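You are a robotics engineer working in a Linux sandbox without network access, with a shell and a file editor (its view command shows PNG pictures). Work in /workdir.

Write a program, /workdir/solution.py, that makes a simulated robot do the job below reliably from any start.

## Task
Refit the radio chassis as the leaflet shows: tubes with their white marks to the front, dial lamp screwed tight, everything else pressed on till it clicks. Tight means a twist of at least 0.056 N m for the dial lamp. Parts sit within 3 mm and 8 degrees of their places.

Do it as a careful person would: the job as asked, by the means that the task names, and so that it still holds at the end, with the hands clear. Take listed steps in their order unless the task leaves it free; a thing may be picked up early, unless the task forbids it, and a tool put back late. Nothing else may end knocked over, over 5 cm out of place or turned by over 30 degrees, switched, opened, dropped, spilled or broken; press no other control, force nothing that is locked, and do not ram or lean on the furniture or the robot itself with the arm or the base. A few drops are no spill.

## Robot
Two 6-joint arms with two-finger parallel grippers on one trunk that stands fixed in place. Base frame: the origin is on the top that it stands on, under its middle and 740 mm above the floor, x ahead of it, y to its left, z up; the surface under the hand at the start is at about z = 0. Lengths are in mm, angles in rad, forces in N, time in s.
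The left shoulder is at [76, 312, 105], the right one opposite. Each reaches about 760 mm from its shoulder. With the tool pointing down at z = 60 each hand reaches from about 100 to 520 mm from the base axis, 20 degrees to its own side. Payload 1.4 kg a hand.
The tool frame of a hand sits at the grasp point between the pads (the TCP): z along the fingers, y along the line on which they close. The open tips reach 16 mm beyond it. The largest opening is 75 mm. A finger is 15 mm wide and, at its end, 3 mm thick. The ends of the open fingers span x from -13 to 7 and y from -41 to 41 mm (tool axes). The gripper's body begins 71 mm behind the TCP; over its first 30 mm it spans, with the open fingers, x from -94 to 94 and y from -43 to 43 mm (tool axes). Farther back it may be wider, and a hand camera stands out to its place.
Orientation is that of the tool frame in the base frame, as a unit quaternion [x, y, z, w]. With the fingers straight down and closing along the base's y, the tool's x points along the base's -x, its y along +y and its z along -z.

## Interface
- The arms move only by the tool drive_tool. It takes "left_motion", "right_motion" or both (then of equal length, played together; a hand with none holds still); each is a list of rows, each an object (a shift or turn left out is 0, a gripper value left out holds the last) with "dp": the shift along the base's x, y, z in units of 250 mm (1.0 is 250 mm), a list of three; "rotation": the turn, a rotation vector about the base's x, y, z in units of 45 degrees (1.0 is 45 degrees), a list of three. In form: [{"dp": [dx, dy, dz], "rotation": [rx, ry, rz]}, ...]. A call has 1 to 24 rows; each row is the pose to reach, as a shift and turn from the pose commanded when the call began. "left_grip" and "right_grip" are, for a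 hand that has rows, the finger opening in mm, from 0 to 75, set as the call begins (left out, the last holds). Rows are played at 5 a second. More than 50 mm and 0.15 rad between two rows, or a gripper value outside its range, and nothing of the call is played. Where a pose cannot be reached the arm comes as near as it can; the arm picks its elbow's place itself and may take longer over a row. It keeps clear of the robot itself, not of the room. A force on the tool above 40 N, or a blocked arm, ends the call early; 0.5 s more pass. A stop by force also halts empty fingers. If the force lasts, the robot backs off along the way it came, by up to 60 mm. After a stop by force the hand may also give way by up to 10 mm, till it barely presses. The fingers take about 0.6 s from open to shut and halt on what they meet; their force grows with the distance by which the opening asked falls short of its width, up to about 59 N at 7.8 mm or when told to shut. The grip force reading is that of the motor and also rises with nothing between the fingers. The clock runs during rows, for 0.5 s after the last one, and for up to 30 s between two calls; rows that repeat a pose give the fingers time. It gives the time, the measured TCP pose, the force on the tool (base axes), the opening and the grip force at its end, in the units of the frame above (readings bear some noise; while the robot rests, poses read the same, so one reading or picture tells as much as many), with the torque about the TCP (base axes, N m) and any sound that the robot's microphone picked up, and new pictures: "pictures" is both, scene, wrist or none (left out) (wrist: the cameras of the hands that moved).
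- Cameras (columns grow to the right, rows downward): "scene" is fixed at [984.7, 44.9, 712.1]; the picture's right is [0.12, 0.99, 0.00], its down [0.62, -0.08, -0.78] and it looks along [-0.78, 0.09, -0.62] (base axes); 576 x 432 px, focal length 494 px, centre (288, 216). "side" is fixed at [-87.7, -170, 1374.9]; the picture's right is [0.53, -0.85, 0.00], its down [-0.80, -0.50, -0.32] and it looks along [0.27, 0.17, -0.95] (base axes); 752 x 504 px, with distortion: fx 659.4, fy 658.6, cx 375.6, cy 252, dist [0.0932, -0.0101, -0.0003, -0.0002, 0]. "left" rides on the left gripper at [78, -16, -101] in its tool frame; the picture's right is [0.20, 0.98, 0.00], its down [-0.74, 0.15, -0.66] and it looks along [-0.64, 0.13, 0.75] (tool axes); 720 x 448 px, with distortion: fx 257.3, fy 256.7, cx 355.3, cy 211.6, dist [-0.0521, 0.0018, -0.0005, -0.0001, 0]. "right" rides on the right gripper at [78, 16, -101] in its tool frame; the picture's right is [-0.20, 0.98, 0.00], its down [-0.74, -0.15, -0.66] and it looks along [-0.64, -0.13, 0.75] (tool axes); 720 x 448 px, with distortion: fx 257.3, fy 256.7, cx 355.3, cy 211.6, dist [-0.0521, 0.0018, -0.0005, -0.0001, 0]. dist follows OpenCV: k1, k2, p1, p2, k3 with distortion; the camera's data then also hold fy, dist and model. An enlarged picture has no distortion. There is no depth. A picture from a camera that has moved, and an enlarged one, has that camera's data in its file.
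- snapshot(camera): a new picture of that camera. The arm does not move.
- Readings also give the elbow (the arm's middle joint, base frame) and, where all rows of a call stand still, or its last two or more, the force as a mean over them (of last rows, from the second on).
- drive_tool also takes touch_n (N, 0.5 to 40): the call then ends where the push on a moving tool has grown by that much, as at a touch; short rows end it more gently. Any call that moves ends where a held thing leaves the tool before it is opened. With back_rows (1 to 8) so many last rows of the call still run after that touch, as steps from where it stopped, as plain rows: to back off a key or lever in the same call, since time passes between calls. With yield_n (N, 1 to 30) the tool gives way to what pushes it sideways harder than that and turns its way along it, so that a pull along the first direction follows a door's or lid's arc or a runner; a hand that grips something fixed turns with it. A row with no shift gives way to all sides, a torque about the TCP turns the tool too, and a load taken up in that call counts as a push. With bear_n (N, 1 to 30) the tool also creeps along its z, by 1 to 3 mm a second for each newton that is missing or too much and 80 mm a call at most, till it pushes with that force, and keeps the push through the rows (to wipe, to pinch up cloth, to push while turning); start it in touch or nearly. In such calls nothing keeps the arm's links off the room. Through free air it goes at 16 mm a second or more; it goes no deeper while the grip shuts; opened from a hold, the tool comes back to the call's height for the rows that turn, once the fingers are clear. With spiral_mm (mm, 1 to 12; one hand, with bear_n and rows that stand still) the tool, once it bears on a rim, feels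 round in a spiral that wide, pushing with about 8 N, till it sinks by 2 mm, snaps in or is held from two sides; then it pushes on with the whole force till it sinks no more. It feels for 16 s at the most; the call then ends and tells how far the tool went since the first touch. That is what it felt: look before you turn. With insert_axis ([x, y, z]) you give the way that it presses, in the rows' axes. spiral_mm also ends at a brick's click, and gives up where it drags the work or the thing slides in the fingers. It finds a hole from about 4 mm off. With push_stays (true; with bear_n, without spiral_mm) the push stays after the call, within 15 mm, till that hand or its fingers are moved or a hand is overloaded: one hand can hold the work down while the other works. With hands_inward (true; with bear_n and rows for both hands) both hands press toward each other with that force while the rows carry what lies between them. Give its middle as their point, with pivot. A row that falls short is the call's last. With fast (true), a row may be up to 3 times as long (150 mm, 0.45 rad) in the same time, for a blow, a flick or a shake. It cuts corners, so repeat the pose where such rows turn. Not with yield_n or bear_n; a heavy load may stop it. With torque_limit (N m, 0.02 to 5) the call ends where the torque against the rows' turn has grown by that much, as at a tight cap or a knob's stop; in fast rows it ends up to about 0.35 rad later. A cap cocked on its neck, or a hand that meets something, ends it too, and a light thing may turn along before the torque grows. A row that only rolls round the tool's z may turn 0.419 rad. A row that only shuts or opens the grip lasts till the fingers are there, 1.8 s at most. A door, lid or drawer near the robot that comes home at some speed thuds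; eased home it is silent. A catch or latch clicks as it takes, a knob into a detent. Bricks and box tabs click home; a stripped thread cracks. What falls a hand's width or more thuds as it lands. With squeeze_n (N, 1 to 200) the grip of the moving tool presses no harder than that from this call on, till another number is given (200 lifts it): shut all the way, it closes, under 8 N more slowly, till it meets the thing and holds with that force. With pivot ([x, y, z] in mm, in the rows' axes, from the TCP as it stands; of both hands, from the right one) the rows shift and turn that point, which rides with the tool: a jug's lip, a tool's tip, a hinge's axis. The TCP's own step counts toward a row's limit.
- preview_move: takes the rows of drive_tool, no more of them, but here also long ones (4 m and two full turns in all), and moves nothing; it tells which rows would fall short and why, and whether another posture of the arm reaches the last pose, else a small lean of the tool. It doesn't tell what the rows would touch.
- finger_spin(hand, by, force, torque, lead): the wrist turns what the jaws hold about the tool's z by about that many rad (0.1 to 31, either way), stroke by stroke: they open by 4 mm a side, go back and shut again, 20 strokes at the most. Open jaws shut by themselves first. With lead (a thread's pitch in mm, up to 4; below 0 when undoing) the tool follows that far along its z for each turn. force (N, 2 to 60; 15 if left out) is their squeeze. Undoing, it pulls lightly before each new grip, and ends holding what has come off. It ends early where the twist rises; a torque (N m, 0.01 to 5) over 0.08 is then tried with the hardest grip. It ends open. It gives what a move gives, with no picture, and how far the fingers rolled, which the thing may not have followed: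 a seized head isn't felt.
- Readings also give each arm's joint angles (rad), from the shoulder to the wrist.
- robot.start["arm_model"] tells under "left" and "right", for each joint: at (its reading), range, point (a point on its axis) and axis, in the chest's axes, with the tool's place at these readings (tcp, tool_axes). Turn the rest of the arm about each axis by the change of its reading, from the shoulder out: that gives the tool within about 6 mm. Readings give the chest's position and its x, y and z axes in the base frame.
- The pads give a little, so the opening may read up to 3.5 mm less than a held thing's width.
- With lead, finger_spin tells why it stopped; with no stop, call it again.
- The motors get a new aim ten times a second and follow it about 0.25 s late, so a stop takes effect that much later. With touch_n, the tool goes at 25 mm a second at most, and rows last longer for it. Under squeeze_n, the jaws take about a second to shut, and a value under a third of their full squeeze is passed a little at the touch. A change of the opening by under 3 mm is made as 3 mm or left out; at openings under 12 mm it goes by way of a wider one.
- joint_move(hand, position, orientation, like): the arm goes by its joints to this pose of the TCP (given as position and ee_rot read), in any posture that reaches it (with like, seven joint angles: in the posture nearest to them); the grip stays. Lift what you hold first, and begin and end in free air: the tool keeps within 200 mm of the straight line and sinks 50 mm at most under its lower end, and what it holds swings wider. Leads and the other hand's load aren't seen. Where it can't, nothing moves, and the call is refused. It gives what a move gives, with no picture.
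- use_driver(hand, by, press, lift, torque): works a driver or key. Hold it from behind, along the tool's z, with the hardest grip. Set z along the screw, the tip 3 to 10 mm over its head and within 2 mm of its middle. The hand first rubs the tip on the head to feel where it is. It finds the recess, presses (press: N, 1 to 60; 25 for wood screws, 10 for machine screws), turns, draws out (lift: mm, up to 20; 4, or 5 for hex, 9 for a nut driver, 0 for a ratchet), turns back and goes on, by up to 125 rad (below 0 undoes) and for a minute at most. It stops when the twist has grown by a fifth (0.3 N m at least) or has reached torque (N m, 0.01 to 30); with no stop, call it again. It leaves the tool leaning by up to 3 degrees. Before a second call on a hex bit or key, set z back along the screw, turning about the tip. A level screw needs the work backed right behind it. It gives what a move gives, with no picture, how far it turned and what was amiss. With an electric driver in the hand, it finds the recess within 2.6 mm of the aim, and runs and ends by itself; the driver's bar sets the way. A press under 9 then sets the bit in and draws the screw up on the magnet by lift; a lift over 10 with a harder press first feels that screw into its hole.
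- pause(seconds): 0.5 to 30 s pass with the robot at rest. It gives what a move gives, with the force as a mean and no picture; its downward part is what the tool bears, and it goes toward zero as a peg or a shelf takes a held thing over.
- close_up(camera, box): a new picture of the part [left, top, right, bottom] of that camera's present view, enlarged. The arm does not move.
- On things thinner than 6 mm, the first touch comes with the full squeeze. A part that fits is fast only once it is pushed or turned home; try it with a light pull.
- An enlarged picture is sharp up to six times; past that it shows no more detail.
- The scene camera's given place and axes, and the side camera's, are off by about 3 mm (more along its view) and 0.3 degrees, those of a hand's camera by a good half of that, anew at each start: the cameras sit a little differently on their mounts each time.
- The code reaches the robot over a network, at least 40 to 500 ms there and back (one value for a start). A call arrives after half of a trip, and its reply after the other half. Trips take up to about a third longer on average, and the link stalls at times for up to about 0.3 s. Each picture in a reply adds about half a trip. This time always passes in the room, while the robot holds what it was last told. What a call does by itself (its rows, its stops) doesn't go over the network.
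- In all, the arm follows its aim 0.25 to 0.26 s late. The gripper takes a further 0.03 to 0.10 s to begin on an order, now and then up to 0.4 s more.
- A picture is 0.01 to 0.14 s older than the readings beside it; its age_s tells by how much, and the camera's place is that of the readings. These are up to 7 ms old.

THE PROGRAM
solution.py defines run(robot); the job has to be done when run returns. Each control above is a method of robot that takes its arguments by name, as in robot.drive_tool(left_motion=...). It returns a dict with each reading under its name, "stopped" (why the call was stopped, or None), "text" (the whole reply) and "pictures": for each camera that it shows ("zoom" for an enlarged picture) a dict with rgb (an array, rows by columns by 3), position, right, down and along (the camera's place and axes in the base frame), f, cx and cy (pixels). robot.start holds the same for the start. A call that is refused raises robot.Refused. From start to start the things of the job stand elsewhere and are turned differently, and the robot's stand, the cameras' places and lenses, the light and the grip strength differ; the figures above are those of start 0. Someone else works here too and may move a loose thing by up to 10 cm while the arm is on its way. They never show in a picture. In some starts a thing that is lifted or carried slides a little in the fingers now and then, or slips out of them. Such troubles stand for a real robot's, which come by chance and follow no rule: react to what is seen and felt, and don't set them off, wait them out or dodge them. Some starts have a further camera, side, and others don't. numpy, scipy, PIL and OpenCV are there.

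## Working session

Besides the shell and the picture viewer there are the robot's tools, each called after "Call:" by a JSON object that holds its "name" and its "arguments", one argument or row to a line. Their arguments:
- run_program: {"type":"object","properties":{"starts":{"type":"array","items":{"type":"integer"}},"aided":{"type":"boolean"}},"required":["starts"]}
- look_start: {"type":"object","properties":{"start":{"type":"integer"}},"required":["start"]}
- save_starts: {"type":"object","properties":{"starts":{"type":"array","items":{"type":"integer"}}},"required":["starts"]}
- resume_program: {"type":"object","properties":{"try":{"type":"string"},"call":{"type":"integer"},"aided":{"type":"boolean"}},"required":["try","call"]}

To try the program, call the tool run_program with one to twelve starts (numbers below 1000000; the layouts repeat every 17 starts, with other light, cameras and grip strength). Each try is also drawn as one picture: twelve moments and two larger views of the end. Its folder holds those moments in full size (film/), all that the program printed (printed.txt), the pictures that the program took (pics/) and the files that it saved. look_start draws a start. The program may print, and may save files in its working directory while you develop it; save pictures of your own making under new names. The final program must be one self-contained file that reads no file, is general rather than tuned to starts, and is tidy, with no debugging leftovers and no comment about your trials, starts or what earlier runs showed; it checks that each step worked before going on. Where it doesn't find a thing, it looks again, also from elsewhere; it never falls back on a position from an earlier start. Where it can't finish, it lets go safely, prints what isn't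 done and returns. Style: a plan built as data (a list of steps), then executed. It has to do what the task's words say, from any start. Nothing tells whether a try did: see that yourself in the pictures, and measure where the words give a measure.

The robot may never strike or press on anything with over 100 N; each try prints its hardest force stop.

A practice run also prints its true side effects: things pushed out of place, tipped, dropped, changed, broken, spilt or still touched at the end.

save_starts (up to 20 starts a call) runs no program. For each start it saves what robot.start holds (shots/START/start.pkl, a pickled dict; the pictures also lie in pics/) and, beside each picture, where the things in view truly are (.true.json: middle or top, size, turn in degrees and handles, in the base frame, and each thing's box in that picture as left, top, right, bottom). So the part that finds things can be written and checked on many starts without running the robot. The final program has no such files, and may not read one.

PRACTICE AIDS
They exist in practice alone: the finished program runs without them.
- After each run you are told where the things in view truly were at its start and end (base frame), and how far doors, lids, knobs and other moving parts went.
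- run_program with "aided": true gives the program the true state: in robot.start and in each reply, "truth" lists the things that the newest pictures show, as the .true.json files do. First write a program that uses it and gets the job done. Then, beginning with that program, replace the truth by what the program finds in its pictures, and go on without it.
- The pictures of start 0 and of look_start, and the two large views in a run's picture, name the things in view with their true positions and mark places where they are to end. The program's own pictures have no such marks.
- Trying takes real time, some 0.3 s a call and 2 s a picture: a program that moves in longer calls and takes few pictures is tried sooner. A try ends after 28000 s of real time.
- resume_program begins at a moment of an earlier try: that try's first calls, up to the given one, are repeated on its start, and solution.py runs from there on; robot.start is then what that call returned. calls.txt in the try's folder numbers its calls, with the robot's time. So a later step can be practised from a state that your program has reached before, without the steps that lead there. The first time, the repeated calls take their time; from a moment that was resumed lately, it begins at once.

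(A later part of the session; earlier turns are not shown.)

```bash
cd /workdir; cat src/00_head.py src/60_world.py src/62_search.py src/63_locate.py
```

```text
"""Refit the radio chassis: dial lamp, five tubes, two coil covers, two shields, three knobs.

Lengths are in mm, angles in rad, forces in N.  Poses are 4 x 4 matrices in the base frame.
"""
from collections import namedtuple
from contextlib import suppress
from copy import copy
from functools import lru_cache
from itertools import product

import cv2
import numpy as np
from scipy import ndimage
from scipy.sparse.csgraph import dijkstra
from scipy.spatial.transform import Rotation

DEG = np.pi / 180
# ---------------------------------------------------------------- what is known of the table


class Part(Body):
    def __init__(self, kind, pose):
        super().__init__(PART_SHAPES[kind], pose)
        self.kind, self.spec = kind, KINDS[kind]
        self.end_for_end = shift(z=2 * self.shape.belly) @ turn("x", np.pi)
        self.views = []  # recent pictures of it where it is now
        self.inspected, self.inspections = False, 0  # whether and how often it has just been seen from close by
        self.keyed = False  # its pose also tells where its mark is
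        self.fitted = False

    def on_axis(self, height):
        return apply(self.pose, np.array([0, 0, height]))

    @property
    def middle(self):
        return self.on_axis(self.shape.high[2] / 2)

    def share_within(self, bodies, distance):
        """How much of its side lies within this distance of the bodies."""
        return np.mean(distance_to(bodies, apply(self.pose, self.shape.skin(6)), 2) < distance)

    def unrest(self, bodies):
        """By how much a lying part misses resting evenly on the bodies."""
        skin = self.shape.skin(3)
        gaps, lower = distance_to(bodies, apply(self.pose, skin), 8), skin[:, 2] < self.shape.belly
        a, b = gaps[lower].min(), gaps[~lower].min()
        return (abs(self.pose[2, 2]) < 0.5) * min(abs(a - b) + max(abs(a + b) / 2 - 2, 0), 6)


class World:
    def __init__(self):
        not_found_yet = shift(x=5000)
        self.board, self.chassis, self.leaflet = (
            Body(shape(), not_found_yet) for shape in (board_shape, chassis_shape, leaflet_shape))
        self.robot = [Body(robot_shape(side), np.eye(4)) for side in SIDES.values()]
        self.radio, self.parts = [self.board, self.chassis], []
        self.failed_tools = []  # arms and poses of their tools that have not worked
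        self.dropped = set()  # the kinds of which a part has slipped out of the fingers or off its place

    @property
    def fixtures(self):
        return [self.board, self.chassis, self.leaflet]

    def bodies(self, without=None):
        return self.fixtures + [part for part in self.parts if part is not without]

    def loose(self, kind=None):
        return [part for part in self.parts if not part.fitted and kind in (None, part.kind)]

    def missing(self, kind):
        return KINDS[kind].count - sum(part.kind == kind for part in self.parts)

    def seat(self, kind, place):
        return self.chassis.pose @ shift(*place, KINDS[kind].seat)

    def mistrust(self, arm, tools):
        """A cost for the poses of an arm's tool that are like ones that have not worked."""
        misses = [difference(tool, tools) for other, tool in self.failed_tools if other is arm]
        return sum(3.0 * (norm(miss[:, :3]) < 30) * (norm(miss[:, 3:]) < 25 * DEG) for miss in misses)

    def may_roll_off(self, part):
        """Whether a part lies on its side with its middle at or beyond the edge of what bears it."""
        (x, y, z), a = part.middle, spread(0, 2 * np.pi, 0.8)
        lowest = self.floor(x + 8 * np.cos(a), y + 8 * np.sin(a)).min()
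        return lean(part.pose) > 45 * DEG and z - part.shape.high[0] > lowest + 3

    def floor(self, x, y):
        """The height of the table or of the fixture on it."""
        points = stack(x, y, 110)
        for _ in range(12):
            points[..., 2] -= distance_to(self.fixtures, points)
        return points[..., 2]

    def freedom(self, part, slack):
        """How closely the place where a part rests ties its pose, as an information matrix."""
        if lean(part.pose) < 6 * DEG:
            x, y, z = apply(part.pose, part.shape.skin(8)).T
            floor = self.floor(x, y)
            if np.ptp(floor) < 1 or floor.min() > z.min() + 5:
                return certainty(slack, slack, 0.3, 0.004, 0.004, 0.001)
        return certainty(slack, slack, 0.5 * slack, *[0.04 * slack] * 3)

    def free_spots(self, part, radius, apart):
        """Points of the table or the felt with a level and empty circle around them, the nearest first."""
        x, y = grid(np.arange(130, 500, 20), np.arange(-500, 600, 20))
        a = spread(0, 2 * np.pi, 0.8)
        around = self.floor(x[:, None] + radius * np.cos(a), y[:, None] + radius * np.sin(a))
        spots = stack(x, y, around.mean(1))
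        free = distance_to(self.bodies(part), spots + (0, 0, radius + 5)) > radius + 4
        free &= (np.ptp(around, axis=1) < 1) & (spots[:, 2] < FELT + 1) & (np.hypot(x - 60, np.abs(y) - 300) > 170)
        chosen = np.zeros((0, 3))
        for spot in sorted(spots[free], key=lambda spot: norm(spot - (300, 0.7 * part.middle[1], 0))):
            if (norm(chosen - spot) > apart).all():
                chosen = np.vstack([chosen, spot])
        return chosen

    def upright_rests(self, part):
        if part.kind in RACK_HOLES:
            holes = [self.board.pose @ shift(*at, 12) for at in RACK_HOLES[part.kind]]
            others = [other for other in self.parts if other is not part]
            return [hole for hole in holes if distance_to(others, origin(hole) + (0, 0, 25)) > 15]
        return list(shift(*self.free_spots(part, 30, 50).T))

    def lying_rests(self, part):
        radius, length = part.shape.high[[0, 2]]
        return [shift(*spot + (0, 0, radius)) @ turn("z", yaw) @ turn("y", 90 * DEG) @ shift(z=-length / 2)
                for spot in self.free_spots(part, min(length / 2 + 15, 52), 75)[:12]
                for yaw in spread(0, 2 * np.pi, 45 * DEG)]
# ---------------------------------------------------------------- finding parts in pictures

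CELL = 5.0
TABLE_X, TABLE_Y = np.arange(10, 720, CELL), np.arange(-640, 740, CELL)
AROUND = spread(0, 2 * np.pi, 3 * DEG)


def colour_shares(tones, colour):
    """How likely the tones are of this colour, and how likely of the table, the felt or the wood."""
    def likelihood(name):
        mean, deviation = COLOURS[name]
        return np.exp(-0.5 * norm((tones - mean) / deviation) ** 2) / np.prod(deviation)

    own, plain = likelihood(colour), sum(likelihood(name) for name in ("table", "felt", "wood"))
    return own / (own + plain + 10), plain / (own + plain + 10)


def on_ring(part, radius, height, angles):
    points = stack(radius * np.cos(angles), radius * np.sin(angles), height)
    return apply(part.pose, points.reshape(-1, 3)).reshape(points.shape)


def colour_contrast(views, part, bodies):
    """How much more of the part's colour lies inside its outline than just outside."""
    inside, outside = [np.zeros(10)], [np.zeros(10)]
    skin = apply(part.pose, part.shape.skin(4))
    for view in views:
        corners = skin[cv2.convexHull(np.float32(view.project(skin)), returnPoints=False)[:, 0]]
        spokes = np.linspace(corners, np.roll(corners, 1, 0), 3, endpoint=False).reshape(-1, 3) - part.middle
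        for found, spoke in ((inside, 0.3 * spokes), (inside, 0.8 * spokes), (outside, spokes + 3.5 * unit(spokes))):
            points = part.middle + spoke
            found.append(colour_shares(view.tones(points[view.sees(points, bodies)]), part.spec.colour)[0])
    return np.concatenate(inside).mean() - np.concatenate(outside).mean()


def shade_contrast(views, part, bodies):
    """How well the part's tones bear out that its ends are the right way round."""
    found = [np.zeros(30)]
    for view in views:
        for *pair, change in part.spec.shades:
            points = np.array([on_ring(part, *ring, AROUND) for ring in pair])
            sight = unit(origin(view.pose) - points[1])
            facing = (sight * unit(points[1] - on_ring(part, 0, pair[1][1], AROUND))).sum(1) > 0.5
            seen = facing & view.sees(points[0], [part, *bodies]) & view.sees(points[1], bodies)
            found.append(np.diff(view.tones(points)[:, seen] @ change, axis=0)[0])
    return np.concatenate(found).mean()


def read_mark(views, part, bodies):
    """By what angle a tube's white mark is off its -x side, and how sure that is."""
    angles, flank = np.arange(-180, 180) * DEG, 11
    radius, height = np.array(part.spec.mark).T[..., None]
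    total, weight = np.zeros(len(angles)), np.zeros(len(angles))
    for view in views:
        fit = register([view], [part], bodies, part.middle, certainty(1, 1, 0.3, 0.003, 0.003, 0.001), (1.5, 1, 0.8))
        points = on_ring(Body(part.shape, fit.move @ part.pose), radius, height, angles + np.pi)
        eye = origin(inverse(part.pose) @ view.pose)
        frontal = np.maximum(np.cos(angles + np.pi - np.arctan2(eye[1], eye[0])) - 0.55, 0) / 0.45
        sharp = view.focal[0] / norm(eye) * min(1, 2 * norm(eye[:2]) / norm(eye))
        light = ndimage.uniform_filter1d(view.tones(points)[..., 2], 7, mode="wrap")
        ridge = light - (np.roll(light, flank, 1) + np.roll(light, -flank, 1)) / 2
        seen = view.sees(points.reshape(-1, 3), bodies).reshape(light.shape) * frontal * sharp ** 2
        total, weight = total + (seen * ridge).mean(0), weight + seen.mean(0)
    score = total / (weight + 0.1)
    near = (score.argmax() + np.arange(-6, 7)) % len(angles)
    peak = np.maximum(score[near] - 0.6 * score.max(), 1e-9)
    return wrap(angles[near[6]] + peak @ np.arange(-6, 7) * DEG / peak.sum()), total[near[6]] * (score.max() > 0.3)


class Search:
    """Looks for loose parts all over the table: colours suggest places, outlines decide."""

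    def __init__(self, world, views, caution=0):
        views = [copy(view).hide([apply(world.board.pose, BOARD_LABEL)], 2) for view in views]
        self.world, self.views, self.caution = world, views, caution
        x, y = grid(TABLE_X, TABLE_Y)
        self.floor = stack(x, y, world.floor(x, y))
        self.cells = self.floor + (0, 0, 14)
        self.weights, self.tones = np.zeros((len(views), len(x))), np.zeros((len(views), len(x), 3))
        usual = np.where(self.floor[:, 2:] < 1, COLOURS["table"][0], COLOURS["felt"][0])
        for view, weight, tones in zip(views, self.weights, self.tones):
            away = norm(self.cells - origin(view.pose))
            seen = (away < 560) & (self.floor[:, 2] < PLATE + 2)
            seen[seen] = view.sees(self.cells[seen], world.bodies() + world.robot)
            plain = seen & (self.floor[:, 2] < FELT + 1)
            if plain.sum() > 300:
                cast = view.cast + np.median(view.tones(self.cells[plain]) - usual[plain], 0)
                view.cast = cast.clip((-0.1, -0.1, -0.5), (0.1, 0.1, 0.5))
            weight[seen], tones[seen] = (300 / np.maximum(away[seen], 180)) ** 3, view.tones(self.cells[seen])

    def votes(self, colour, radius):
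        """How well each cell suits the middle of a patch of this colour with plain surroundings."""
        def blurred(values, width):
            return ndimage.gaussian_filter(values.reshape(len(TABLE_X), -1), width / CELL).ravel()

        free = distance_to(self.world.bodies() + self.world.robot, self.cells, 6) > 5
        weights = free * (self.floor[:, 2] < FELT + 1) * self.weights / (self.weights.sum(0) + 0.1)
        own, plain = ((share * weights).sum(0) for share in colour_shares(self.tones, colour))
        surround = blurred(plain, 2.5 * radius) / (blurred(weights.sum(0), 2.5 * radius) + 0.02)
        return blurred(own, 0.5 * radius) * np.clip(3 * surround - 0.9, 0, 1)

    def best_views(self, point):
        weights = self.weights[:, norm(self.cells[:, :2] - point[:2]) < 25].mean(1)
        return [self.views[i] for i in np.argsort(-weights)[:4] if weights[i] > 0.2 * weights.max()]

    def judge(self, kind, pose):
        """Fit a part to the pictures from this pose on, and score the result."""
        part, others = Part(kind, pose), self.world.bodies() + self.world.robot
        part.views = self.best_views(part.middle)
        fit = register(part.views, [part], others, part.middle, self.world.freedom(part, 4), (4, 2.5, 1.5, 1))
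        part.pose, support = fit.move @ pose, fit.quality * fit.count / (fit.count + 6)
        if support < 0.4:
            return 0, part
        colour, shade = colour_contrast(part.views, part, others), shade_contrast(part.views, part, others)
        unlikely = 0.03 * part.unrest(self.world.bodies()) - 0.08 * min(part.pose[2, 2], 0)
        return support + 0.4 * colour + 0.5 * np.clip(shade, -0.2, 0.2) - unlikely, part

    def in_racks(self, kind):
        holes = [self.world.board.pose @ shift(*at, 12) for at in RACK_HOLES.get(kind, [])]
        empty = [hole for hole in holes if distance_to(self.world.parts, origin(hole) + (0, 0, 25)) > 5]
        found = [self.judge(kind, hole) for hole in empty]
        return [(score, part) for score, part in found if score > part.spec.showing[1]]

    def around(self, kind, cells):
        """The best fit of the part with its patch of colour over one of these cells."""
        shape, views = PART_SHAPES[kind], self.best_views(self.cells[cells].mean(0))
        tilts = (0, 90, 180) if np.ptp(self.floor[cells, 2]) < 2 else (0, 28, 90, 180)
        turns = np.vstack([turn("z", spread(0, 2 * np.pi, 14 / (1 + shape.high[2] * np.sin(tilt)))) @ turn("y", tilt)
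                           for tilt in np.array(tilts) * DEG]) @ shift(z=-KINDS[kind].patch)
        turns = shift(z=-apply(turns, shape.skin(4))[..., 2].min(1)) @ turns
        poses = (shift(*self.floor[cells].T)[:, None] @ turns).reshape(-1, 4, 4)
        totals, counts = sum((np.array(edge_scores(view, shape, poses, 2, 2)) for view in views), np.zeros((2, 1)))
        scores, found = totals / (counts + 10 * len(views) + 1) + np.zeros(len(poses)), []
        for _ in range(4):
            best = poses[scores.argmax()]
            found.append(self.judge(kind, best))
            scores[poses[:, :3, 2] @ best[:3, 2] > np.cos(25 * DEG)] = -np.inf
        _, part = max(found, key=lambda candidate: candidate[0])
        if lean(part.pose) > 45 * DEG:
            found.append(self.judge(kind, part.pose @ part.end_for_end))
        return max(found, key=lambda candidate: candidate[0])

    def on_table(self, kind):
        radius, _, length = PART_SHAPES[kind].high
        votes, found, missing = self.votes(KINDS[kind].colour, radius), [], self.world.missing(kind)
        for tried in range(missing + 7):
            if votes.max() < 0.2 or (tried > missing + 2 and len(found) >= missing):
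                break
            away = norm(self.cells[:, :2] - self.cells[votes.argmax(), :2])
            score, part = self.around(kind, np.flatnonzero((away < length / 2 + 6) & (votes > 0.4 * votes.max())))
            votes[away < radius + 5] = 0
            if score > part.spec.showing[0] + self.caution:
                votes[distance_to([part], self.cells, 11) < 10] = 0
                found.append((score, part))
        return found

    def on_chassis(self, kind):
        """A part that has slipped out of the fingers may stand loosely on a place, or lie between the places."""
        world, spec = self.world, KINDS[kind]
        cells = np.flatnonzero((distance_to([world.chassis], self.floor, 2) < 1) & (np.abs(self.floor[:, 2] - 54) < 8))
        found = [self.around(kind, strip) for strip in np.array_split(cells[self.cells[cells, 1].argsort()], 6)]
        found = [(score, part) for score, part in found if part.share_within(world.bodies(), -1.5) < 0.03]
        found += [self.judge(kind, shift(z=height) @ world.seat(kind, place))
                  for place in PLACES[kind] for height in np.linspace(2, spec.gates[-1] - spec.seat, 3)]
        return [(score, part) for score, part in found if score > spec.showing[1]]

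    def find(self, kind):
        """Add the missing parts of this kind to the world; tell how many are still missing."""
        world = self.world
        for candidates in [self.in_racks, self.on_table] + [self.on_chassis] * (kind in world.dropped):
            for _, part in sorted(candidates(kind) if world.missing(kind) else [], key=lambda found: -found[0]):
                if world.missing(kind) and part.share_within(world.parts, 0.5) < 0.25:
                    world.parts.append(part)
        return world.missing(kind)

    def again(self, part):
        """Find a known part anew close to where it was; tell whether it is there."""
        self.world.parts.remove(part)
        cells = np.flatnonzero(norm((self.cells - part.on_axis(part.spec.patch))[:, :2]) < 13)
        (kept, same), (score, other) = self.judge(part.kind, part.pose), self.around(part.kind, cells)
        self.world.parts.append(part)
        if kept + 0.05 > score:
            score, part.pose = kept, same.pose
        else:
            part.pose, part.keyed = other.pose, False
        return score > part.spec.showing[2]

    def confirms(self, part):
        """False if the views show a part's place well and the part is not in it."""
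        views = [view for view in self.views if norm(origin(view.pose) - part.middle) < 380]
        fit = register(views, [part], self.world.bodies(part) + self.world.robot, part.middle,
                       self.world.freedom(part, 3), (3, 2, 1.5, 1))
        return fit.quality > 0.35 or fit.count < 30

    def worth_a_look(self, kinds, near, tried):
        """A point where a missing part's colour shows, or else one that the views have not shown well."""
        lack = (self.floor[:, 2] < PLATE + 2) / (1 + (2 * self.weights.sum(0)) ** 2)
        lack = ndimage.gaussian_filter(lack.reshape(len(TABLE_X), -1), 45 / CELL, mode="constant").ravel()
        appeal = 0.6 * lack / (1 + norm(self.cells[:, :2] - near[:2]) / 200)
        appeal += np.max([self.votes(KINDS[kind].colour, PART_SHAPES[kind].high[0]) for kind in kinds], 0)
        for point in tried:
            appeal *= 1 - 0.75 * np.exp(-(norm(self.cells - point) / 70) ** 2)
        return self.cells[appeal.argmax()]
# ---------------------------------------------------------------- finding the board, the chassis and the leaflet


def flattened(pose):
    return shift(*origin(pose)[:2]) @ turn("z", heading(pose))


def locate(views, shapes, guess, ranges, step):
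    """The pose on the table, within these ranges of x, y and turn, at which the shapes' edges show best."""
    for blur, thin in ((3, 5), (1.5, 2)):
        x, y, yaw = grid(*[spread(-half, half, s) for half, s in zip(ranges, (step, step, step / 260))])
        poses = guess @ shift(x, y) @ turn("z", yaw)
        scores = sum(edge_scores(view, shape, poses, blur, thin)[0] for view in views for shape in shapes)
        guess = poses[scores.argmax()]
        ranges, step = (1.5 * step, 1.5 * step, 1.5 * step / 260), step / 3
    return guess


def settle(views, body, others, slack=5):
    """Fit a thing that stands on the table to the pictures."""
    fit = register(views, [body], others, origin(body.pose), certainty(slack, slack, 1, 0.002, 0.002, slack / 200))
    body.pose = flattened(fit.move @ body.pose)
    return fit


def locate_radio(view, world):
    """Find the board and the chassis in a fixed camera's picture; tell how well they fit."""
    board, chassis = world.board, world.chassis
    board.pose = locate([view], [board.shape, chassis.shape], shift(350, 0), (170, 350, 0.3), 10)
    settle([view], board, [])
    chassis.pose = locate([view], [chassis.shape], board.pose, (100, 110, 0.25), 7)
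    fit = register([view], [chassis], [], origin(view.pose), certainty(5, 5, 5, 0.006, 0.006, 0.006))
    view.pose = inverse(fit.move) @ view.pose
    return min(settle([view], chassis, []).quality, settle([view], board, [chassis]).quality)
```

```bash
cd /workdir; cat src/75_scout.py src/80_job.py
```

```text
# ---------------------------------------------------------------- moving about and finding things

CEILING = Body(Shape().block((0, -900, 0), (900, 900, 125)), np.eye(4))  # no loose part stands higher
BEHIND_BOARD = Shape().block((145, -900, 0), (600, 900, 270), slope=LEAFLET_SLOPE)  # where the leaflet may be
SURVEY = {"left": [(0, 100, 49), (0, -20, 49), (20, 330, 30), (-20, 300, 30), (-190, 150, 0), (170, 200, 0)],
          "right": [(0, -100, 49), (0, -150, 30), (0, -320, 9), (-170, -300, 0), (170, -330, 0), (-190, -80, 0),
                    (170, -60, 0)]}  # points of the board's frame


class Arms(list):
    """Both arms: one works while the other is parked."""

    def __init__(self, link, world):
        super().__init__(Arm(link, side) for side in SIDES)
        self.world = world

    def swing(self, arm, q, opening, unseen):
        bodies = [*self.world.bodies(arm.load), *unseen]
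        self.world.failed_tools.append((arm, arm.model.tool(q)))
        arm.follow(plan_path(arm, bodies, q, opening or arm.opening), FAST, grip=opening)
        self.world.failed_tools.pop()

    def park(self, unseen=(), but=None):
        for arm in self:
            if arm is not but and not arm.parked:
                self.swing(arm, arm.rest, None, unseen)

    def travel(self, arm, q, opening=None, unseen=()):
        self.park(unseen, arm)
        self.swing(arm, q, opening, unseen)


class Scout:
    """Finds the things on the table and keeps track of the loose parts."""

    def __init__(self, arms, eyes, world):
        self.arms, self.eyes, self.world = arms, eyes, world
        self.tried = []  # where it has looked in vain for what is missing

    def view_of(self, target, distance, way=(0, 0, -1), earlier=(), unseen=(), arms=None):
        """A list with a new view of the target; it is empty if no arm can get one."""
        options = [(*plan_viewpoint(arm, self.world, unseen, target, distance, way, earlier), arm)
                   for arm in arms or self.arms]
        _, q, arm = min(options, key=lambda option: option[0])
        if q is None:
            return []
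        self.arms.travel(arm, q, 75, unseen)
        return [self.eyes.look(arm)]

    def find_radio(self):
        """Locate the board and the chassis from afar; return the view that shows them best."""
        def located(camera):
            view = self.eyes.picture(camera)
            return locate_radio(view, self.world), view, self.world.board.pose, self.world.chassis.pose

        self.arms.park([CEILING])
        found = [located(camera) for camera in self.eyes.link.robot.start["pictures"] if camera not in SIDES]
        for arm in self.arms:
            if max(quality for quality, *_ in found) < POOR_FIT:
                self.arms.travel(arm, arm.rest * (-0.3, 1, 1, 1, 1, 1), unseen=[CEILING])
                found.append(located(arm.side))
        _, view, self.world.board.pose, self.world.chassis.pose = max(found, key=lambda result: result[0])
        return view

    def survey(self):
        """Find the radio, the leaflet and the parts."""
        world, views = self.world, []
        overview = self.find_radio()
        unseen = [CEILING, Body(BEHIND_BOARD, world.board.pose)]
        for arm in self.arms:
            arm.model.forget()
            for count, target in enumerate(np.array(SURVEY[arm.side], float), 1):
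                views += self.view_of(apply(world.board.pose, target), 290, earlier=views, unseen=unseen, arms=[arm])
                if count in (2, len(SURVEY[arm.side])):
                    self.eyes.recalibrate(views)
            if len(arm.model.fixes) < 3:
                raise Setback("the radio was not found")
        world.leaflet.pose = locate([overview, *views], [world.leaflet.shape], world.board.pose @ shift(210),
                                    (110, 330, 0.4), 10)
        settle([overview, *views], world.leaflet, world.radio)
        self.seek(views, KINDS, origin(world.board.pose))

    def seek(self, views, kinds, near):
        """Look around, beginning near this point, until no part of these kinds is missing."""
        for caution in np.linspace(0.08, -0.04, 12).clip(0):
            search = Search(self.world, views, caution)
            kinds = [kind for kind in kinds if search.find(kind)]
            if kinds and self.tried and len(views) > 2:  # it may have been moved since the earlier views
                fresh = Search(self.world, views[-2:], caution)
                kinds = [kind for kind in kinds if fresh.find(kind)]
            if not kinds:
                return self.tried.clear()
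            self.tried.append(search.worth_a_look(kinds, near, self.tried))
            views = views + self.view_of(self.tried[-1], 260, earlier=views, unseen=[CEILING])

    def inspect(self, part):
        """Look at a loose part from close by, and at whether its neighbours are still where they were."""
        if lean(part.pose) > 60 * DEG:
            bearings = heading(part.pose @ turn("y", -90 * DEG)) + np.array([0, 180]) * DEG
        elif part.spec.mark:
            bearings = heading(part.pose) + np.array([-20, 20]) * DEG
        else:
            bearings = np.array([-50, 50]) * DEG
        views = []
        for bearing in bearings + (0, 90, -90, 180)[part.inspections % 4] * DEG:
            way = np.cos(bearing), np.sin(bearing), -1 if part.spec.mark else -1.5
            views += self.view_of(part.middle, 210, way, views)
        part.inspections += 1
        search = Search(self.world, views)
        lost = [other for other in self.world.loose() if other is not part and not search.confirms(other)]
        if not search.again(part):
            lost.append(part)
        elif part.spec.mark and lean(part.pose) < 20 * DEG:
            angle, sureness = read_mark(views, part, self.world.bodies(part))
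            if sureness > 0.12:
                part.pose, part.keyed = part.pose @ turn("z", angle), True
            part.inspected = part.keyed
        else:
            part.inspected = True
        if lost:
            self.world.parts[:] = [other for other in self.world.parts if other not in lost]
            self.seek(views, {other.kind for other in lost}, lost[-1].middle)
# ---------------------------------------------------------------- handling the parts

KEY_IN_THE_WAY = 6.5  # a tube that stays higher above its seat has to be turned
WIGGLES = np.array([5, -5, 10, -10, 15, -15]) * DEG
AIMS = [(0, 0), (0, 0), (1.8, 0), (-1.8, 0), (0, 1.8), (0, -1.8)]  # beside a place, along and across the line of sight
LAMP_TWIST = 0.11  # N m beyond the wrist's own friction
LIGHT_SQUEEZE, FIRM_SQUEEZE = 12, 28  # with either, the fingers slip on the tight lamp before its thread suffers
LAMP_THREAD = 1.6 / (2 * np.pi)  # mm for each rad


def squeezed(part, height, tool):
    """A part's pose once fingers that closed on it at this height have brought it between them and square."""
    held, across, axis = part.on_axis(height), tool[:3, 1], part.pose[:3, 2]
    aside, skew = (origin(tool) - held) @ across, across @ axis
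    step = np.r_[across * (aside - np.clip(aside, -2, 2)), np.cross(across, axis) * skew * (abs(skew) < 0.7)]
    return motion(step, held) @ part.pose


class Fitter:
    """Carries the parts to the chassis and makes them fast."""

    def __init__(self, robot):
        self.link, self.world = Link(robot), World()
        self.arms, self.eyes = Arms(self.link, self.world), Eyes(self.link, self.world)
        self.scout = Scout(self.arms, self.eyes, self.world)
        self.carry, self.lost_at, self.secured = None, None, []

    def survey(self):
        self.scout.survey()

    def secure(self):
        """Take away from the board's edge what the least jolt might set rolling, the most tilted first."""
        if self.carry:
            self.deliver()
        for part in sorted(self.world.loose(), key=lambda part: -abs(part.pose[2, 2])):
            if part in self.world.parts and part not in self.secured and self.world.may_roll_off(part):
                self.secured.append(part)
                self.scout.inspect(part)
                if part.inspected and self.world.may_roll_off(part):
                    self.take(part, self.plan(part, self.world.seat(part.kind, PLACES[part.kind][0]), due=False))
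                    self.deliver()

    def fit(self, kind, place):
        """Bring a part of this kind to its place, setting it down and taking it anew where that is needed."""
        for _ in range(6):
            if not self.carry:
                self.pick(kind, self.world.seat(kind, place))
            if self.deliver():
                return
        raise Setback("no grasp fits its place")

    def pick(self, kind, seat):
        for _ in range(8):
            if not self.world.loose(kind) or self.lost_at is not None:
                self.scout.seek([], [kind], origin(seat) if self.lost_at is None else self.lost_at)
                self.lost_at = None
            if not self.world.loose(kind):
                break
            carry, part = min(((self.plan(part, seat), part) for part in self.world.loose(kind)),
                              key=lambda option: option[0].cost)
            if part.inspected:
                return self.take(part, carry)
            self.scout.inspect(part)
        raise Setback(f"no {KINDS[kind].name} was found to take")

    def plan(self, part, seat, due=True):
        """A tube that has fallen over goes back to its rack first, where its mark can be read."""
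        if part.spec.mark and not part.keyed and lean(part.pose) > 20 * DEG:
            seat = self.world.upright_rests(part)[0]
        carry = plan_carry(self.arms, self.world, part, seat, due)
        if carry.cost > RESCUE_COST + CARRY_COST:
            carry = min(carry, plan_rescue(self.arms, self.world, part, seat), key=lambda carry: carry.cost)
        return carry

    def roomy_opening(self, arm, part, tool, width):
        """The opening at which the fingers have the most room between the part and its neighbours."""
        q, bodies = arm.solve(tool)[0][None], self.world.bodies(part)
        return max(np.minimum(width + 2 * np.array([3.5, FINGER_GAP, 7, 10]), 75),
                   key=lambda opening: min(arm.clearance(q, bodies, opening)[0] + 2, (opening - width) / 2))

    def reach(self, part, carry):
        """Bring the open fingers around the part."""
        arm, lift = carry.arm, lift_of(part, part.pose)
        opening = self.roomy_opening(arm, part, part.pose @ carry.grasp, carry.hold[2])
        self.arms.travel(arm, arm.solve(backed_off(part.pose @ carry.grasp, lift))[0], opening)
        arm.resync()
        self.eyes.check(part, self.eyes.look(arm))
        tool = part.pose @ carry.grasp
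        arm.line(backed_off(tool, lift - 10), backed_off(tool, 1))
        self.close_in(part, carry, 2.5)

    def close_in(self, part, carry, tolerance):
        arm = carry.arm
        for _ in range(3):
            self.eyes.check(part, self.eyes.look(arm))
            if norm(origin(arm.tool) - origin(part.pose @ carry.grasp)) < tolerance:
                break
            arm.line(part.pose @ carry.grasp, pace=SLOW)

    def take(self, part, carry):
        if np.isinf(carry.cost):
            part.inspected = False
            raise Setback(f"no hand can get at the {part.spec.name}")
        arm, (height, _, width) = carry.arm, carry.hold
        for other in self.world.loose():
            other.inspected, other.inspections = False, 0
        self.world.failed_tools.append((arm, part.pose @ carry.grasp))
        self.reach(part, carry)
        arm.grip(0, rows=2, squeeze_n=200)
        if not -6 < arm.opening - width < 4:
            raise Setback(f"the fingers did not close on the {part.spec.name}")
        view = self.eyes.look(arm)
        part.pose = squeezed(part, height, arm.tool)
        self.eyes.check(part, view)
        arm.grasp = arm.first_grasp = inverse(part.pose) @ arm.tool
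        arm.load, part.views, self.carry = part, [], carry
        arm.rise(lift_of(part, part.pose))
        self.world.failed_tools.pop()

    def has_slid(self, arm):
        """Look at the held part in free air; a slip counts if a second view, from higher up, bears it out."""
        self.eyes.check_load(arm)
        grasp, tool = self.eyes.better_grasp(arm), arm.tool
        if grasp is None:
            return False
        arm.line(shift(z=14) @ tool @ turn("z", 5 * DEG))
        self.eyes.check_load(arm)
        grasp = self.eyes.better_grasp(arm, grasp)
        if grasp is None:
            arm.line(tool)
            self.eyes.check_load(arm)
            return False
        arm.grasp = arm.first_grasp = grasp
        arm.load.pose, arm.load.views = arm.tool @ inverse(grasp), arm.load.views[:1]
        return True

    def deliver(self):
        """Bring the held part to the carry's goal and let go; tell whether that was its place on the chassis."""
        arm, part = self.carry.arm, self.carry.arm.load
        for _ in range(3):
            carry = self.carry = replan_carry(self.arms, self.world, self.carry)
            self.arms.travel(arm, arm.solve(shift(z=lift_of(part, carry.goal)) @ carry.goal @ arm.grasp)[0])
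            if not self.has_slid(arm):
                break
        arm.resync()
        self.carry = carry._replace(goal=None, final=False)
        self.world.failed_tools.append((arm, carry.goal @ arm.grasp))
        put = self.press_on if carry.final and part.kind != "lamp" else self.set_down
        x, y, _ = origin(carry.goal) - origin(arm.tool @ arm.model.camera_mount())
        asides = rotate(turn("z", np.arctan2(y, x)), stack(*np.transpose(AIMS), 0))
        if not any(put(arm, shift(*aside) @ carry.goal) for aside in asides):
            raise Setback(f"the {part.spec.name} did not go home")
        self.world.failed_tools.pop()
        arm.load, self.carry = None, None
        part.pose = carry.goal if carry.final else shift(*origin(part.pose)[:2] - origin(carry.goal)[:2]) @ carry.goal
        part.fitted = part.inspected = carry.final
        arm.grip(self.roomy_opening(arm, part, arm.tool, carry.hold[2]), rows=2)
        arm.rise(lift_of(part, part.pose))
        if carry.final and not self.eyes.refit(part, [self.eyes.look(arm)], certainty(0.5, 0.5, 2, *[0.004] * 3)):
            self.doubt(part)
        return part.fitted

    def doubt(self, part):
        """Look at a fitted part from elsewhere; it counts as loose if it is not at its place."""
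        place = part.middle
        self.world.dropped.add(part.kind)
        self.scout.inspect(part)
        part.fitted = part in self.world.parts and norm(part.middle - place) < 7

    def hover(self, arm, goal, height, tolerance):
        """Hold the part just over this height, lined up so that it sinks onto its place."""
        for _ in range(3):
            arm.line(shift(z=height + 6 - origin(goal)[2]) @ goal @ arm.grasp)
            if not self.has_slid(arm):
                path = jacobian(arm.q, arm.tip)[1]
                drift = path / path[2] * (height - origin(arm.load.pose)[2])
                return arm.align(arm.tip, origin(goal) - drift, tolerance)
            if np.isinf(putting_costs(arm, self.world, goal[None], False)).all():
                break
        raise Setback(f"the {arm.load.spec.name} has slid too far in the fingers")

    def set_down(self, arm, goal):
        """Lower the held part onto the table or into a hole; tell whether it has got there."""
        x, y, z = origin(goal)
        rim = max(z, self.world.floor(np.array([x]), y)[0]) if lean(goal) < 45 * DEG else z
        into_hole = rim > z + 1
        self.hover(arm, goal, *((rim, 0.6) if into_hole else (rim + 3, 5)))
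        arm.sink(arm.tip, rim - 2)
        arm.press(goal @ arm.grasp, 2)
        arm.relax()
        self.eyes.check_load(arm)
        if not into_hole and origin(arm.load.pose)[2] > z + 14:
            raise Setback(f"something is in the way of the {arm.load.spec.name}")
        return not into_hole or origin(arm.load.pose)[2] < rim - 3.5

    @staticmethod
    def slip_over(arm, top):
        """Lower a can gently over the top of what it is to cover; it fails to go if it is held the wrong way up."""
        arm.sink(arm.tip, top - 15)
        if origin(arm.load.pose)[2] > top - 6:
            arm.grasp = arm.first_grasp = arm.load.end_for_end @ arm.grasp
            raise Setback(f"the {arm.load.spec.name} does not go over its place")

    def press_on(self, arm, goal):
        """Lower the held part onto its place and press it on; tell whether it has clicked home."""
        part, self.link.sounds = arm.load, ""
        *upper, lowest = part.spec.gates
        for gate in upper:
            if origin(part.pose)[2] > gate - 3:
                self.hover(arm, goal, gate, 1.2)
                if gate == upper[0]:
                    self.slip_over(arm, gate)
        self.hover(arm, goal, lowest, 0.6)
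        arm.sink(arm.tip, lowest - 4)
        try:
            self.push_home(arm, goal)
        except Setback:
            if not self.link.clicked:
                raise
        arm.relax()
        self.eyes.check_load(arm)
        return self.link.clicked and origin(part.pose)[2] < origin(goal)[2] + 4.5

    def push_home(self, arm, goal):
        """Press harder and harder until it clicks, but not while the part stands on the rim of its place."""
        def gap():
            return origin(part.pose)[2] - origin(goal)[2]

        def push():
            arm.press(shift(z=max(gap() - 4, 0)) @ goal @ turn("z", twist) @ arm.grasp, force)

        part, twist = arm.load, 0
        for force in range(6, part.spec.push + 13, 6):
            if self.link.clicked:
                break
            push()
            if force == 12 and origin(part.pose)[2] > part.spec.gates[-1] - 1:
                break
            if force == 12 and part.keyed:
                for twist in WIGGLES[:(gap() > KEY_IN_THE_WAY) * len(WIGGLES)]:
                    push()
                    if gap() < KEY_IN_THE_WAY:
                        break

    def stroke(self, part, carry, angle, limit=np.inf):
        """Turn the hand clockwise about the part's axis, up to this twist, and back with open fingers."""
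        arm, twists = carry.arm, []
        start, screw = arm.tool, (0, 0, -LAMP_THREAD, 0, 0, -1)
        for angles in np.linspace(0, angle, 12 * round(angle / (30 * DEG))).reshape(-1, 12):
            arm.follow([arm.joints(motion(np.outer(angles, screw), origin(part.pose)) @ start)], 0.8)
            twists.append(arm.read("ft_torque")[2])
            if twists[-1] > limit:
                break
        if arm.opening < carry.hold[2] + 5:
            part.pose = shift(z=max(-LAMP_THREAD * angles[-1], part.spec.seat - origin(part.pose)[2])) @ part.pose
        arm.grip(carry.hold[2] + 20, rows=2)
        arm.follow([arm.joints(part.pose @ turn("z", np.linspace(-angles[-1], 0, 40)) @ carry.grasp)], FAST)
        self.close_in(part, carry, 1.5)
        return np.array(twists)

    def tighten(self, kind, place):
        """Run the lamp down in a light grip, then turn it in a firmer one until two strokes in a row find it tight."""
        for part in [part for part in self.world.parts if part.kind == kind and part.fitted and not part.inspected]:
            self.doubt(part)
        if self.carry or self.world.loose(kind) or self.world.missing(kind):
            self.fit(kind, place)
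        part = next(part for part in self.world.parts if part.kind == kind)
        carry, angle = plan_twist(self.arms, self.world, part)
        self.world.failed_tools.append((carry.arm, part.pose @ carry.grasp))
        self.reach(part, carry)
        friction, squeeze, tight = self.stroke(part, carry, angle).mean(), LIGHT_SQUEEZE, []
        while tight[-2:] != [True, True]:
            if len(tight) * angle > 7 * 2 * np.pi:
                raise Setback(f"the {part.spec.name} does not get tight")
            carry.arm.grip(0, rows=5, squeeze_n=squeeze)
            twists = self.stroke(part, carry, angle, friction + LAMP_TWIST) - friction
            tight.append(squeeze == FIRM_SQUEEZE and twists[-1] > LAMP_TWIST)
            if twists.mean() > LAMP_TWIST / 3 or len(tight) * angle > 3.5 * 2 * np.pi:
                squeeze = FIRM_SQUEEZE
        self.world.failed_tools.pop()
        carry.arm.rise(lift_of(part, part.pose))

    def recover(self):
        """Lift the working hand clear, with its part if it still has one."""
        for arm in self.arms:
            if arm.load and arm.empty:
                self.world.parts.remove(arm.load)
                self.world.dropped.add(arm.load.kind)
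                self.lost_at, arm.load, self.carry = arm.load.middle, None, None
            if not arm.parked:
                arm.aim = leading(arm.q, 0)
                arm.resync()
                if not arm.load:
                    arm.grip(min(arm.opening + 14, 75), rows=2)
                if origin(arm.tool)[2] < 170:
                    arm.rise(40)

    def put_away(self):
        """Set down at a free place what is still held."""
        if self.carry:
            self.carry = self.carry._replace(goal=None, final=False)
            self.deliver()

    def withdraw(self):
        """Take both hands away; a part that has found no place is lowered onto what is under it."""
        if self.carry:
            arm, part = self.carry.arm, self.carry.arm.load
            with suppress(Setback):
                for _ in range(8):
                    gap = distance_to(self.world.bodies(part), apply(part.pose, part.shape.skin(8))).min()
                    arm.line(shift(z=-max(gap, 0)) @ arm.tool, pace=SLOW)
            arm.load, self.carry = None, None
            self.recover()
        self.arms.park()
```

```bash
cd /workdir; cat src/90_plan.py; grep -n "no knob\|setback" runs/031_start3017/log.txt | head; cat runs/031_start3017/printed.txt | tail -20
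```

```text
# ---------------------------------------------------------------- the plan

Step = namedtuple("Step", "text action arguments")


def fitting(verb, kind):
    return [Step(f"{verb} {KINDS[kind].name} {number} of {KINDS[kind].count}", Fitter.fit, (kind, place))
            for number, place in enumerate(PLACES[kind], 1)]


PLAN = [
    Step("find the radio and its parts", Fitter.survey, ()),
    Step("take parts that could roll away off the board's edge", Fitter.secure, ()),
    Step("put the dial lamp into its holder", Fitter.fit, ("lamp", LAMP_HOLDER)),
    Step("screw the dial lamp tight", Fitter.tighten, ("lamp", LAMP_HOLDER)),
    *fitting("plug in", "black"),
    *fitting("plug in", "small"),
    *fitting("plug in", "large"),
    *fitting("press on", "cover"),
    *fitting("press on", "shield"),
    *fitting("press on", "knob"),
]
CLOSING = [
    Step("put down what is still held", Fitter.put_away, ()),
    Step("take the hands clear", Fitter.withdraw, ()),
]
ATTEMPTS = 10


def succeeds(fitter, step):
    for _ in range(ATTEMPTS):
        try:
            step.action(fitter, *step.arguments)
            return True
        except Exception as setback:  # whatever it was, the hand must still let go safely in the end
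            print(f"Setback in '{step.text}': {setback}.")
        with suppress(Setback):
            fitter.recover()
    return False


def run(robot):
    fitter, undone = Fitter(robot), list(PLAN)
    while undone and succeeds(fitter, undone[0]):
        undone.pop(0)
    undone += [step for step in CLOSING if not succeeds(fitter, step)]
    for step in undone:
        print(f"Not done: {step.text}.")
    if not undone:
        print("The radio is refitted.")
723:Setback in 'press on knob 3 of 3': no knob was found to take.
757:Setback in 'press on knob 3 of 3': no knob was found to take.
2 setbacks | The radio is refitted. | real 2982 cpu 291
```

```bash
cd /workdir; sed -n 690,800p runs/031_start3017/log.txt | cut -c1-200
```

```text
 755 1392   look r q0.75 n596 ch q0.70 n281 [ 1.3 -1.   0.4] [ 0.  -0.  -0.4]
 755 1392       fit knob q0.71 n100 [-0.2 -0.1  0.3] [0. 0. 0.] T[ 0.  0. -1.] z75 tilt 0 yaw 21.0
 755 1392   MISSING knob 1 0s
 757 1398   look r q0.76 n229 ch q0.74 n189 [ 0.3  1.6 -1. ] [-0.1  0.   0.2]
 757 1398   MISSING knob 1 0s
 759 1402   look r q0.79 n352 ch q0.74 n156 [-1.1 -0.9  0.8] [-0.1 -0.1  0.1]
 759 1402   MISSING knob 1 1s
 763 1416   look l q0.76 n421 ch q0.69 n233 [-0.1  0.4  0. ] [-0.   0.3  0.2]
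 763 1416   MISSING knob 1 1s
 763 1416   MISSING knob 1 0s
 767 1431   look r q0.77 n216 ch q0.74 n115 [ 0.3  0.2 -1.1] [ 0.   0.1 -0.1]
 767 1431   MISSING knob 1 1s
 767 1431   MISSING knob 1 1s
 770 1443   look l q0.78 n367 ch q0.68 n128 [ 0.   0.1 -1.4] [ 0.1 -0.1 -0.1]
 770 1443   MISSING knob 1 2s
 770 1443   MISSING knob 1 1s
 772 1451   look l q0.78 n461 ch q0.67 n147 [-0.   0.5 -0.8] [-0.1  0.1  0. ]
 772 1451   MISSING knob 1 2s
 772 1451   MISSING knob 1 1s
 776 1466   look r q0.74 n84 ch q0.67 n40 [-0.4  1.1  0.2] [ 0.1 -0.2  0.2]
 776 1466   MISSING knob 1 2s
 776 1466   MISSING knob 1 1s
 776 1466   MISSING knob 1 2s
 776 1466   MISSING knob 1 1s
 776 1466   MISSING knob 1 2s
 776 1466   MISSING knob 1 1s
 778 1481   look r q0.72 n487 ch q0.64 n207 [-0.5 -0.3  0.6] [-0.1 -0.2 -0.1]
 778 1481   MISSING knob 1 3s
 778 1481   MISSING knob 1 1s
 783 1500   look l q0.77 n242 ch q0.00 n0 [-0.1 -0.2 -0.2] [-0.1  0.  -0.1]
 783 1500   MISSING knob 1 5s
 783 1500   MISSING knob 1 1s
 785 1509   look l q0.80 n205 ch q0.55 n11 [-0.2  0.3  1.2] [ 0.1 -0.2  0.2]
Setback in 'press on knob 3 of 3': no knob was found to take.
 785 1509 RECOVER real 2749 cpu 249
 787 1511     grip 75 -> 75.0 
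 787 1511   MISSING knob 1 0s
 790 1520   look r q0.74 n205 ch q0.65 n105 [ 1.5 -0.1 -0.5] [-0.   0.3 -0.1]
 790 1520   MISSING knob 1 1s
 793 1530   look l q0.81 n210 ch q0.72 n58 [-1.3  0.8 -0.3] [ 0.3  0.1 -0.3]
 793 1530   MISSING knob 1 1s
 795 1534   look l q0.80 n453 ch q0.76 n207 [-0.3  0.1 -0.7] [-0.2 -0.1  0.2]
 795 1534   MISSING knob 1 1s
 795 1534   MISSING knob 1 1s
 797 1540   look l q0.77 n404 ch q0.70 n103 [0.6 0.4 0.2] [-0.2  0.3 -0. ]
 797 1540   MISSING knob 1 1s
 797 1540   MISSING knob 1 1s
 799 1546   look l q0.71 n172 ch q0.00 n0 [ 0.1 -0.2  0.9] [ 0.4 -0.2  0. ]
 799 1546   MISSING knob 1 1s
 799 1546   MISSING knob 1 1s
 802 1557   look r q0.74 n418 ch q0.55 n116 [-1.  -1.2  0.6] [ 0.  -0.   0.1]
 802 1557   MISSING knob 1 1s
 802 1557   MISSING knob 1 0s
 804 1565   look r q0.82 n153 ch q0.76 n38 [-1.4  0.1  0. ] [ 0.1 -0.1 -0.1]
 804 1565   MISSING knob 1 1s
 804 1565   MISSING knob 1 1s
 804 1565   MISSING knob 1 1s
 804 1565   MISSING knob 1 1s
 806 1573   look r q0.85 n98 ch q0.77 n20 [ 0.9  1.1 -0.1] [ 0.  -0.1  0.3]
 806 1573   MISSING knob 1 1s
 806 1573   MISSING knob 1 1s
 808 1578   look r q0.76 n319 ch q0.69 n176 [-1.3 -0.5  0.1] [ 0.1 -0.1 -0. ]
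 808 1578   MISSING knob 1 1s
 808 1578   MISSING knob 1 1s
 808 1578   MISSING knob 1 1s
 808 1578   MISSING knob 1 1s
 810 1588   look r q0.84 n130 ch q0.85 n25 [0.5 0.4 1.6] [-0.1  0.5 -0.3]
Setback in 'press on knob 3 of 3': no knob was found to take.
 810 1588 RECOVER real 2848 cpu 275
 812 1590     grip 75 -> 75.0 
 813 1592   MISSING knob 1 0s
 815 1597   look r q0.79 n498 ch q0.70 n63 [-1.5 -0.8 -0.5] [-0.  -0.2  0.3]
 815 1597   MISSING knob 1 0s
 817 1602   look r q0.85 n146 ch q0.86 n26 [ 0.4 -0.   0.4] [-0.1  0.  -0.2]
 817 1602   MISSING knob 1 1s
 819 1607   look r q0.75 n280 ch q0.74 n191 [-1.7  0.   0.1] [ 0.1 -0.1  0.1]
 819 1607   MISSING knob 1 1s
 819 1607   MISSING knob 1 0s
 822 1616   look r q0.73 n416 ch q0.59 n56 [ 1.5  1.1 -0.1] [-0.1  0.2 -0. ]
 822 1616   MISSING knob 1 1s
 822 1616   MISSING knob 1 1s
 826 1630   look l q0.80 n147 ch q0.00 n0 [-0.1 -0.4  0.4] [-0.2  0.2 -0.1]
 826 1630   MISSING knob 1 1s
 826 1630   MISSING knob 1 1s
 826 1630   MISSING knob 1 1s
 826 1630   MISSING knob 1 1s
 829 1642   look l q0.75 n198 ch q0.39 n43 [-0.6  0.5 -1.3] [ 0.2 -0.2 -0.1]
 829 1642   found knob@[ 132. -437.   10.] lean 0 T[ 2.  0. -0.] z10 tilt 0 yaw 90.0 1s
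 829 1642   plan knob@[ 132. -437.   10.] lean 0  right h11 pitch   10 -> SEAT [ 285. -145.   65.] lean 0 cost 1.0  q [-65. -26.  57. -41.  -9. -51.] | [ 34.  -2.  24. -30.   7.  62.] 0.1s
 832 1651   look r q0.86 n53 ch q0.00 n0 [ 0.9 -0.7 -1.9] [ 0.   0.2 -0.1]
 834 1656   look r q0.62 n174 ch q0.57 n3 [-0.9  0.1  0.9] [ 0.  -0.5  0.1]
 834 1656   again True [0.72, 0.72, 0.53, 0.0, 0.0] knob@[ 132. -437.   11.] lean 0 turned 0 T[ 1.  0. -1.] z10 tilt 0 yaw 90.0
 834 1656   plan knob@[ 132. -437.   11.] lean 0 insp right h11 pitch   10 -> SEAT [ 285. -145.   65.] lean 0 cost 0.9  q [-64. -26.  57. -41.  -8. -50.] | [ 34.  -2.  24. -30.   7.  62.] 0.1s
 834 1656 TAKE real 2917 cpu 288
 837 1661   look r q0.76 n121 ch q0.69 n56 [ 0.1  0.6 -0.7] [0.1 0.2 0.2]
 837 1661       fit knob q0.73 n97 [ 0.1 -0.3  0. ] [ 0. -0.  0.] T[ 1.  0. -1.] z10 tilt 0 yaw 90.0
 839 1664   look r q0.77 n102 ch q0.72 n57 [ 0.3 -0.2 -0.1] [ 0.  -0.  -0.1]
 839 1664       fit knob q0.68 n99 [0.1 0.  0. ] [ 0.  0. -0.] T[ 1.  0. -1.] z10 tilt 0 yaw 90.0
 840 1665     grip 0 -> 26.5 200
 841 1665   look r q0.77 n103 ch q0.72 n57 [-0.1  0.1  0.1] [0.1 0.  0. ]
 841 1665       fit knob q0.63 n53 [ 0.2 -0.9  0.1] [0. 0. 0.] T[1. 0. 0.] z11 tilt 1 yaw 92.0
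 842 1667 DELIVER real 2933 cpu 289
 844 1672   look r q0.78 n282 ch q0.75 n212 [-0.1  0.3  0.5] [-0.1 -0.1 -0. ]
 844 1672       fit knob q0.67 n53 [-0.3 -0.1  0.2] [ 0.2  0.3 -0. ] T[ 0. -1.  1.] z109 tilt 1 yaw 78.0
 847 1675   look r q0.75 n258 ch q0.72 n190 [ 0.2 -0.7 -0.5] [-0.1 -0.  -0.1]
 847 1675       fit knob q0.70 n106 [-0.5 -0.   0.3] [ 0.3  0.5 -0. ] T[ 0. -0.  0.] z92 tilt 1 yaw 77.0
 850 1679     hover 74 [ 0.8  0.  16.4] [-0.  -0.2 -0. ] miss 0.4 T[-1. -0.  0.] z92 tilt 1 yaw 78.0
 852 1683     press 6 [ 0.4 -0.5  0.7] [-0.6  0.7 -0.1] F [2.2 0.9 5.5] w 26.2 T[-0.  0.  0.] z76 tilt 0 yaw 78.0
 853 1684     press 12 [ 0.1 -0.4 -0. ] [-0.2  0.5 -0.2] F [ 2.5  1.  10.9] w 26.2 T[-0.  0.  1.] z76 tilt 0 yaw 78.0
 854 1686    [drive_tool] heard: snap
 854 1686     press 18 [ 0.5  1.8 -0.2] [-0.   0.3  0.1] F [ 1.3  1.5 16.6] w 26.2 T[-0. -2. -0.] z75 tilt 0 yaw 78.0
```

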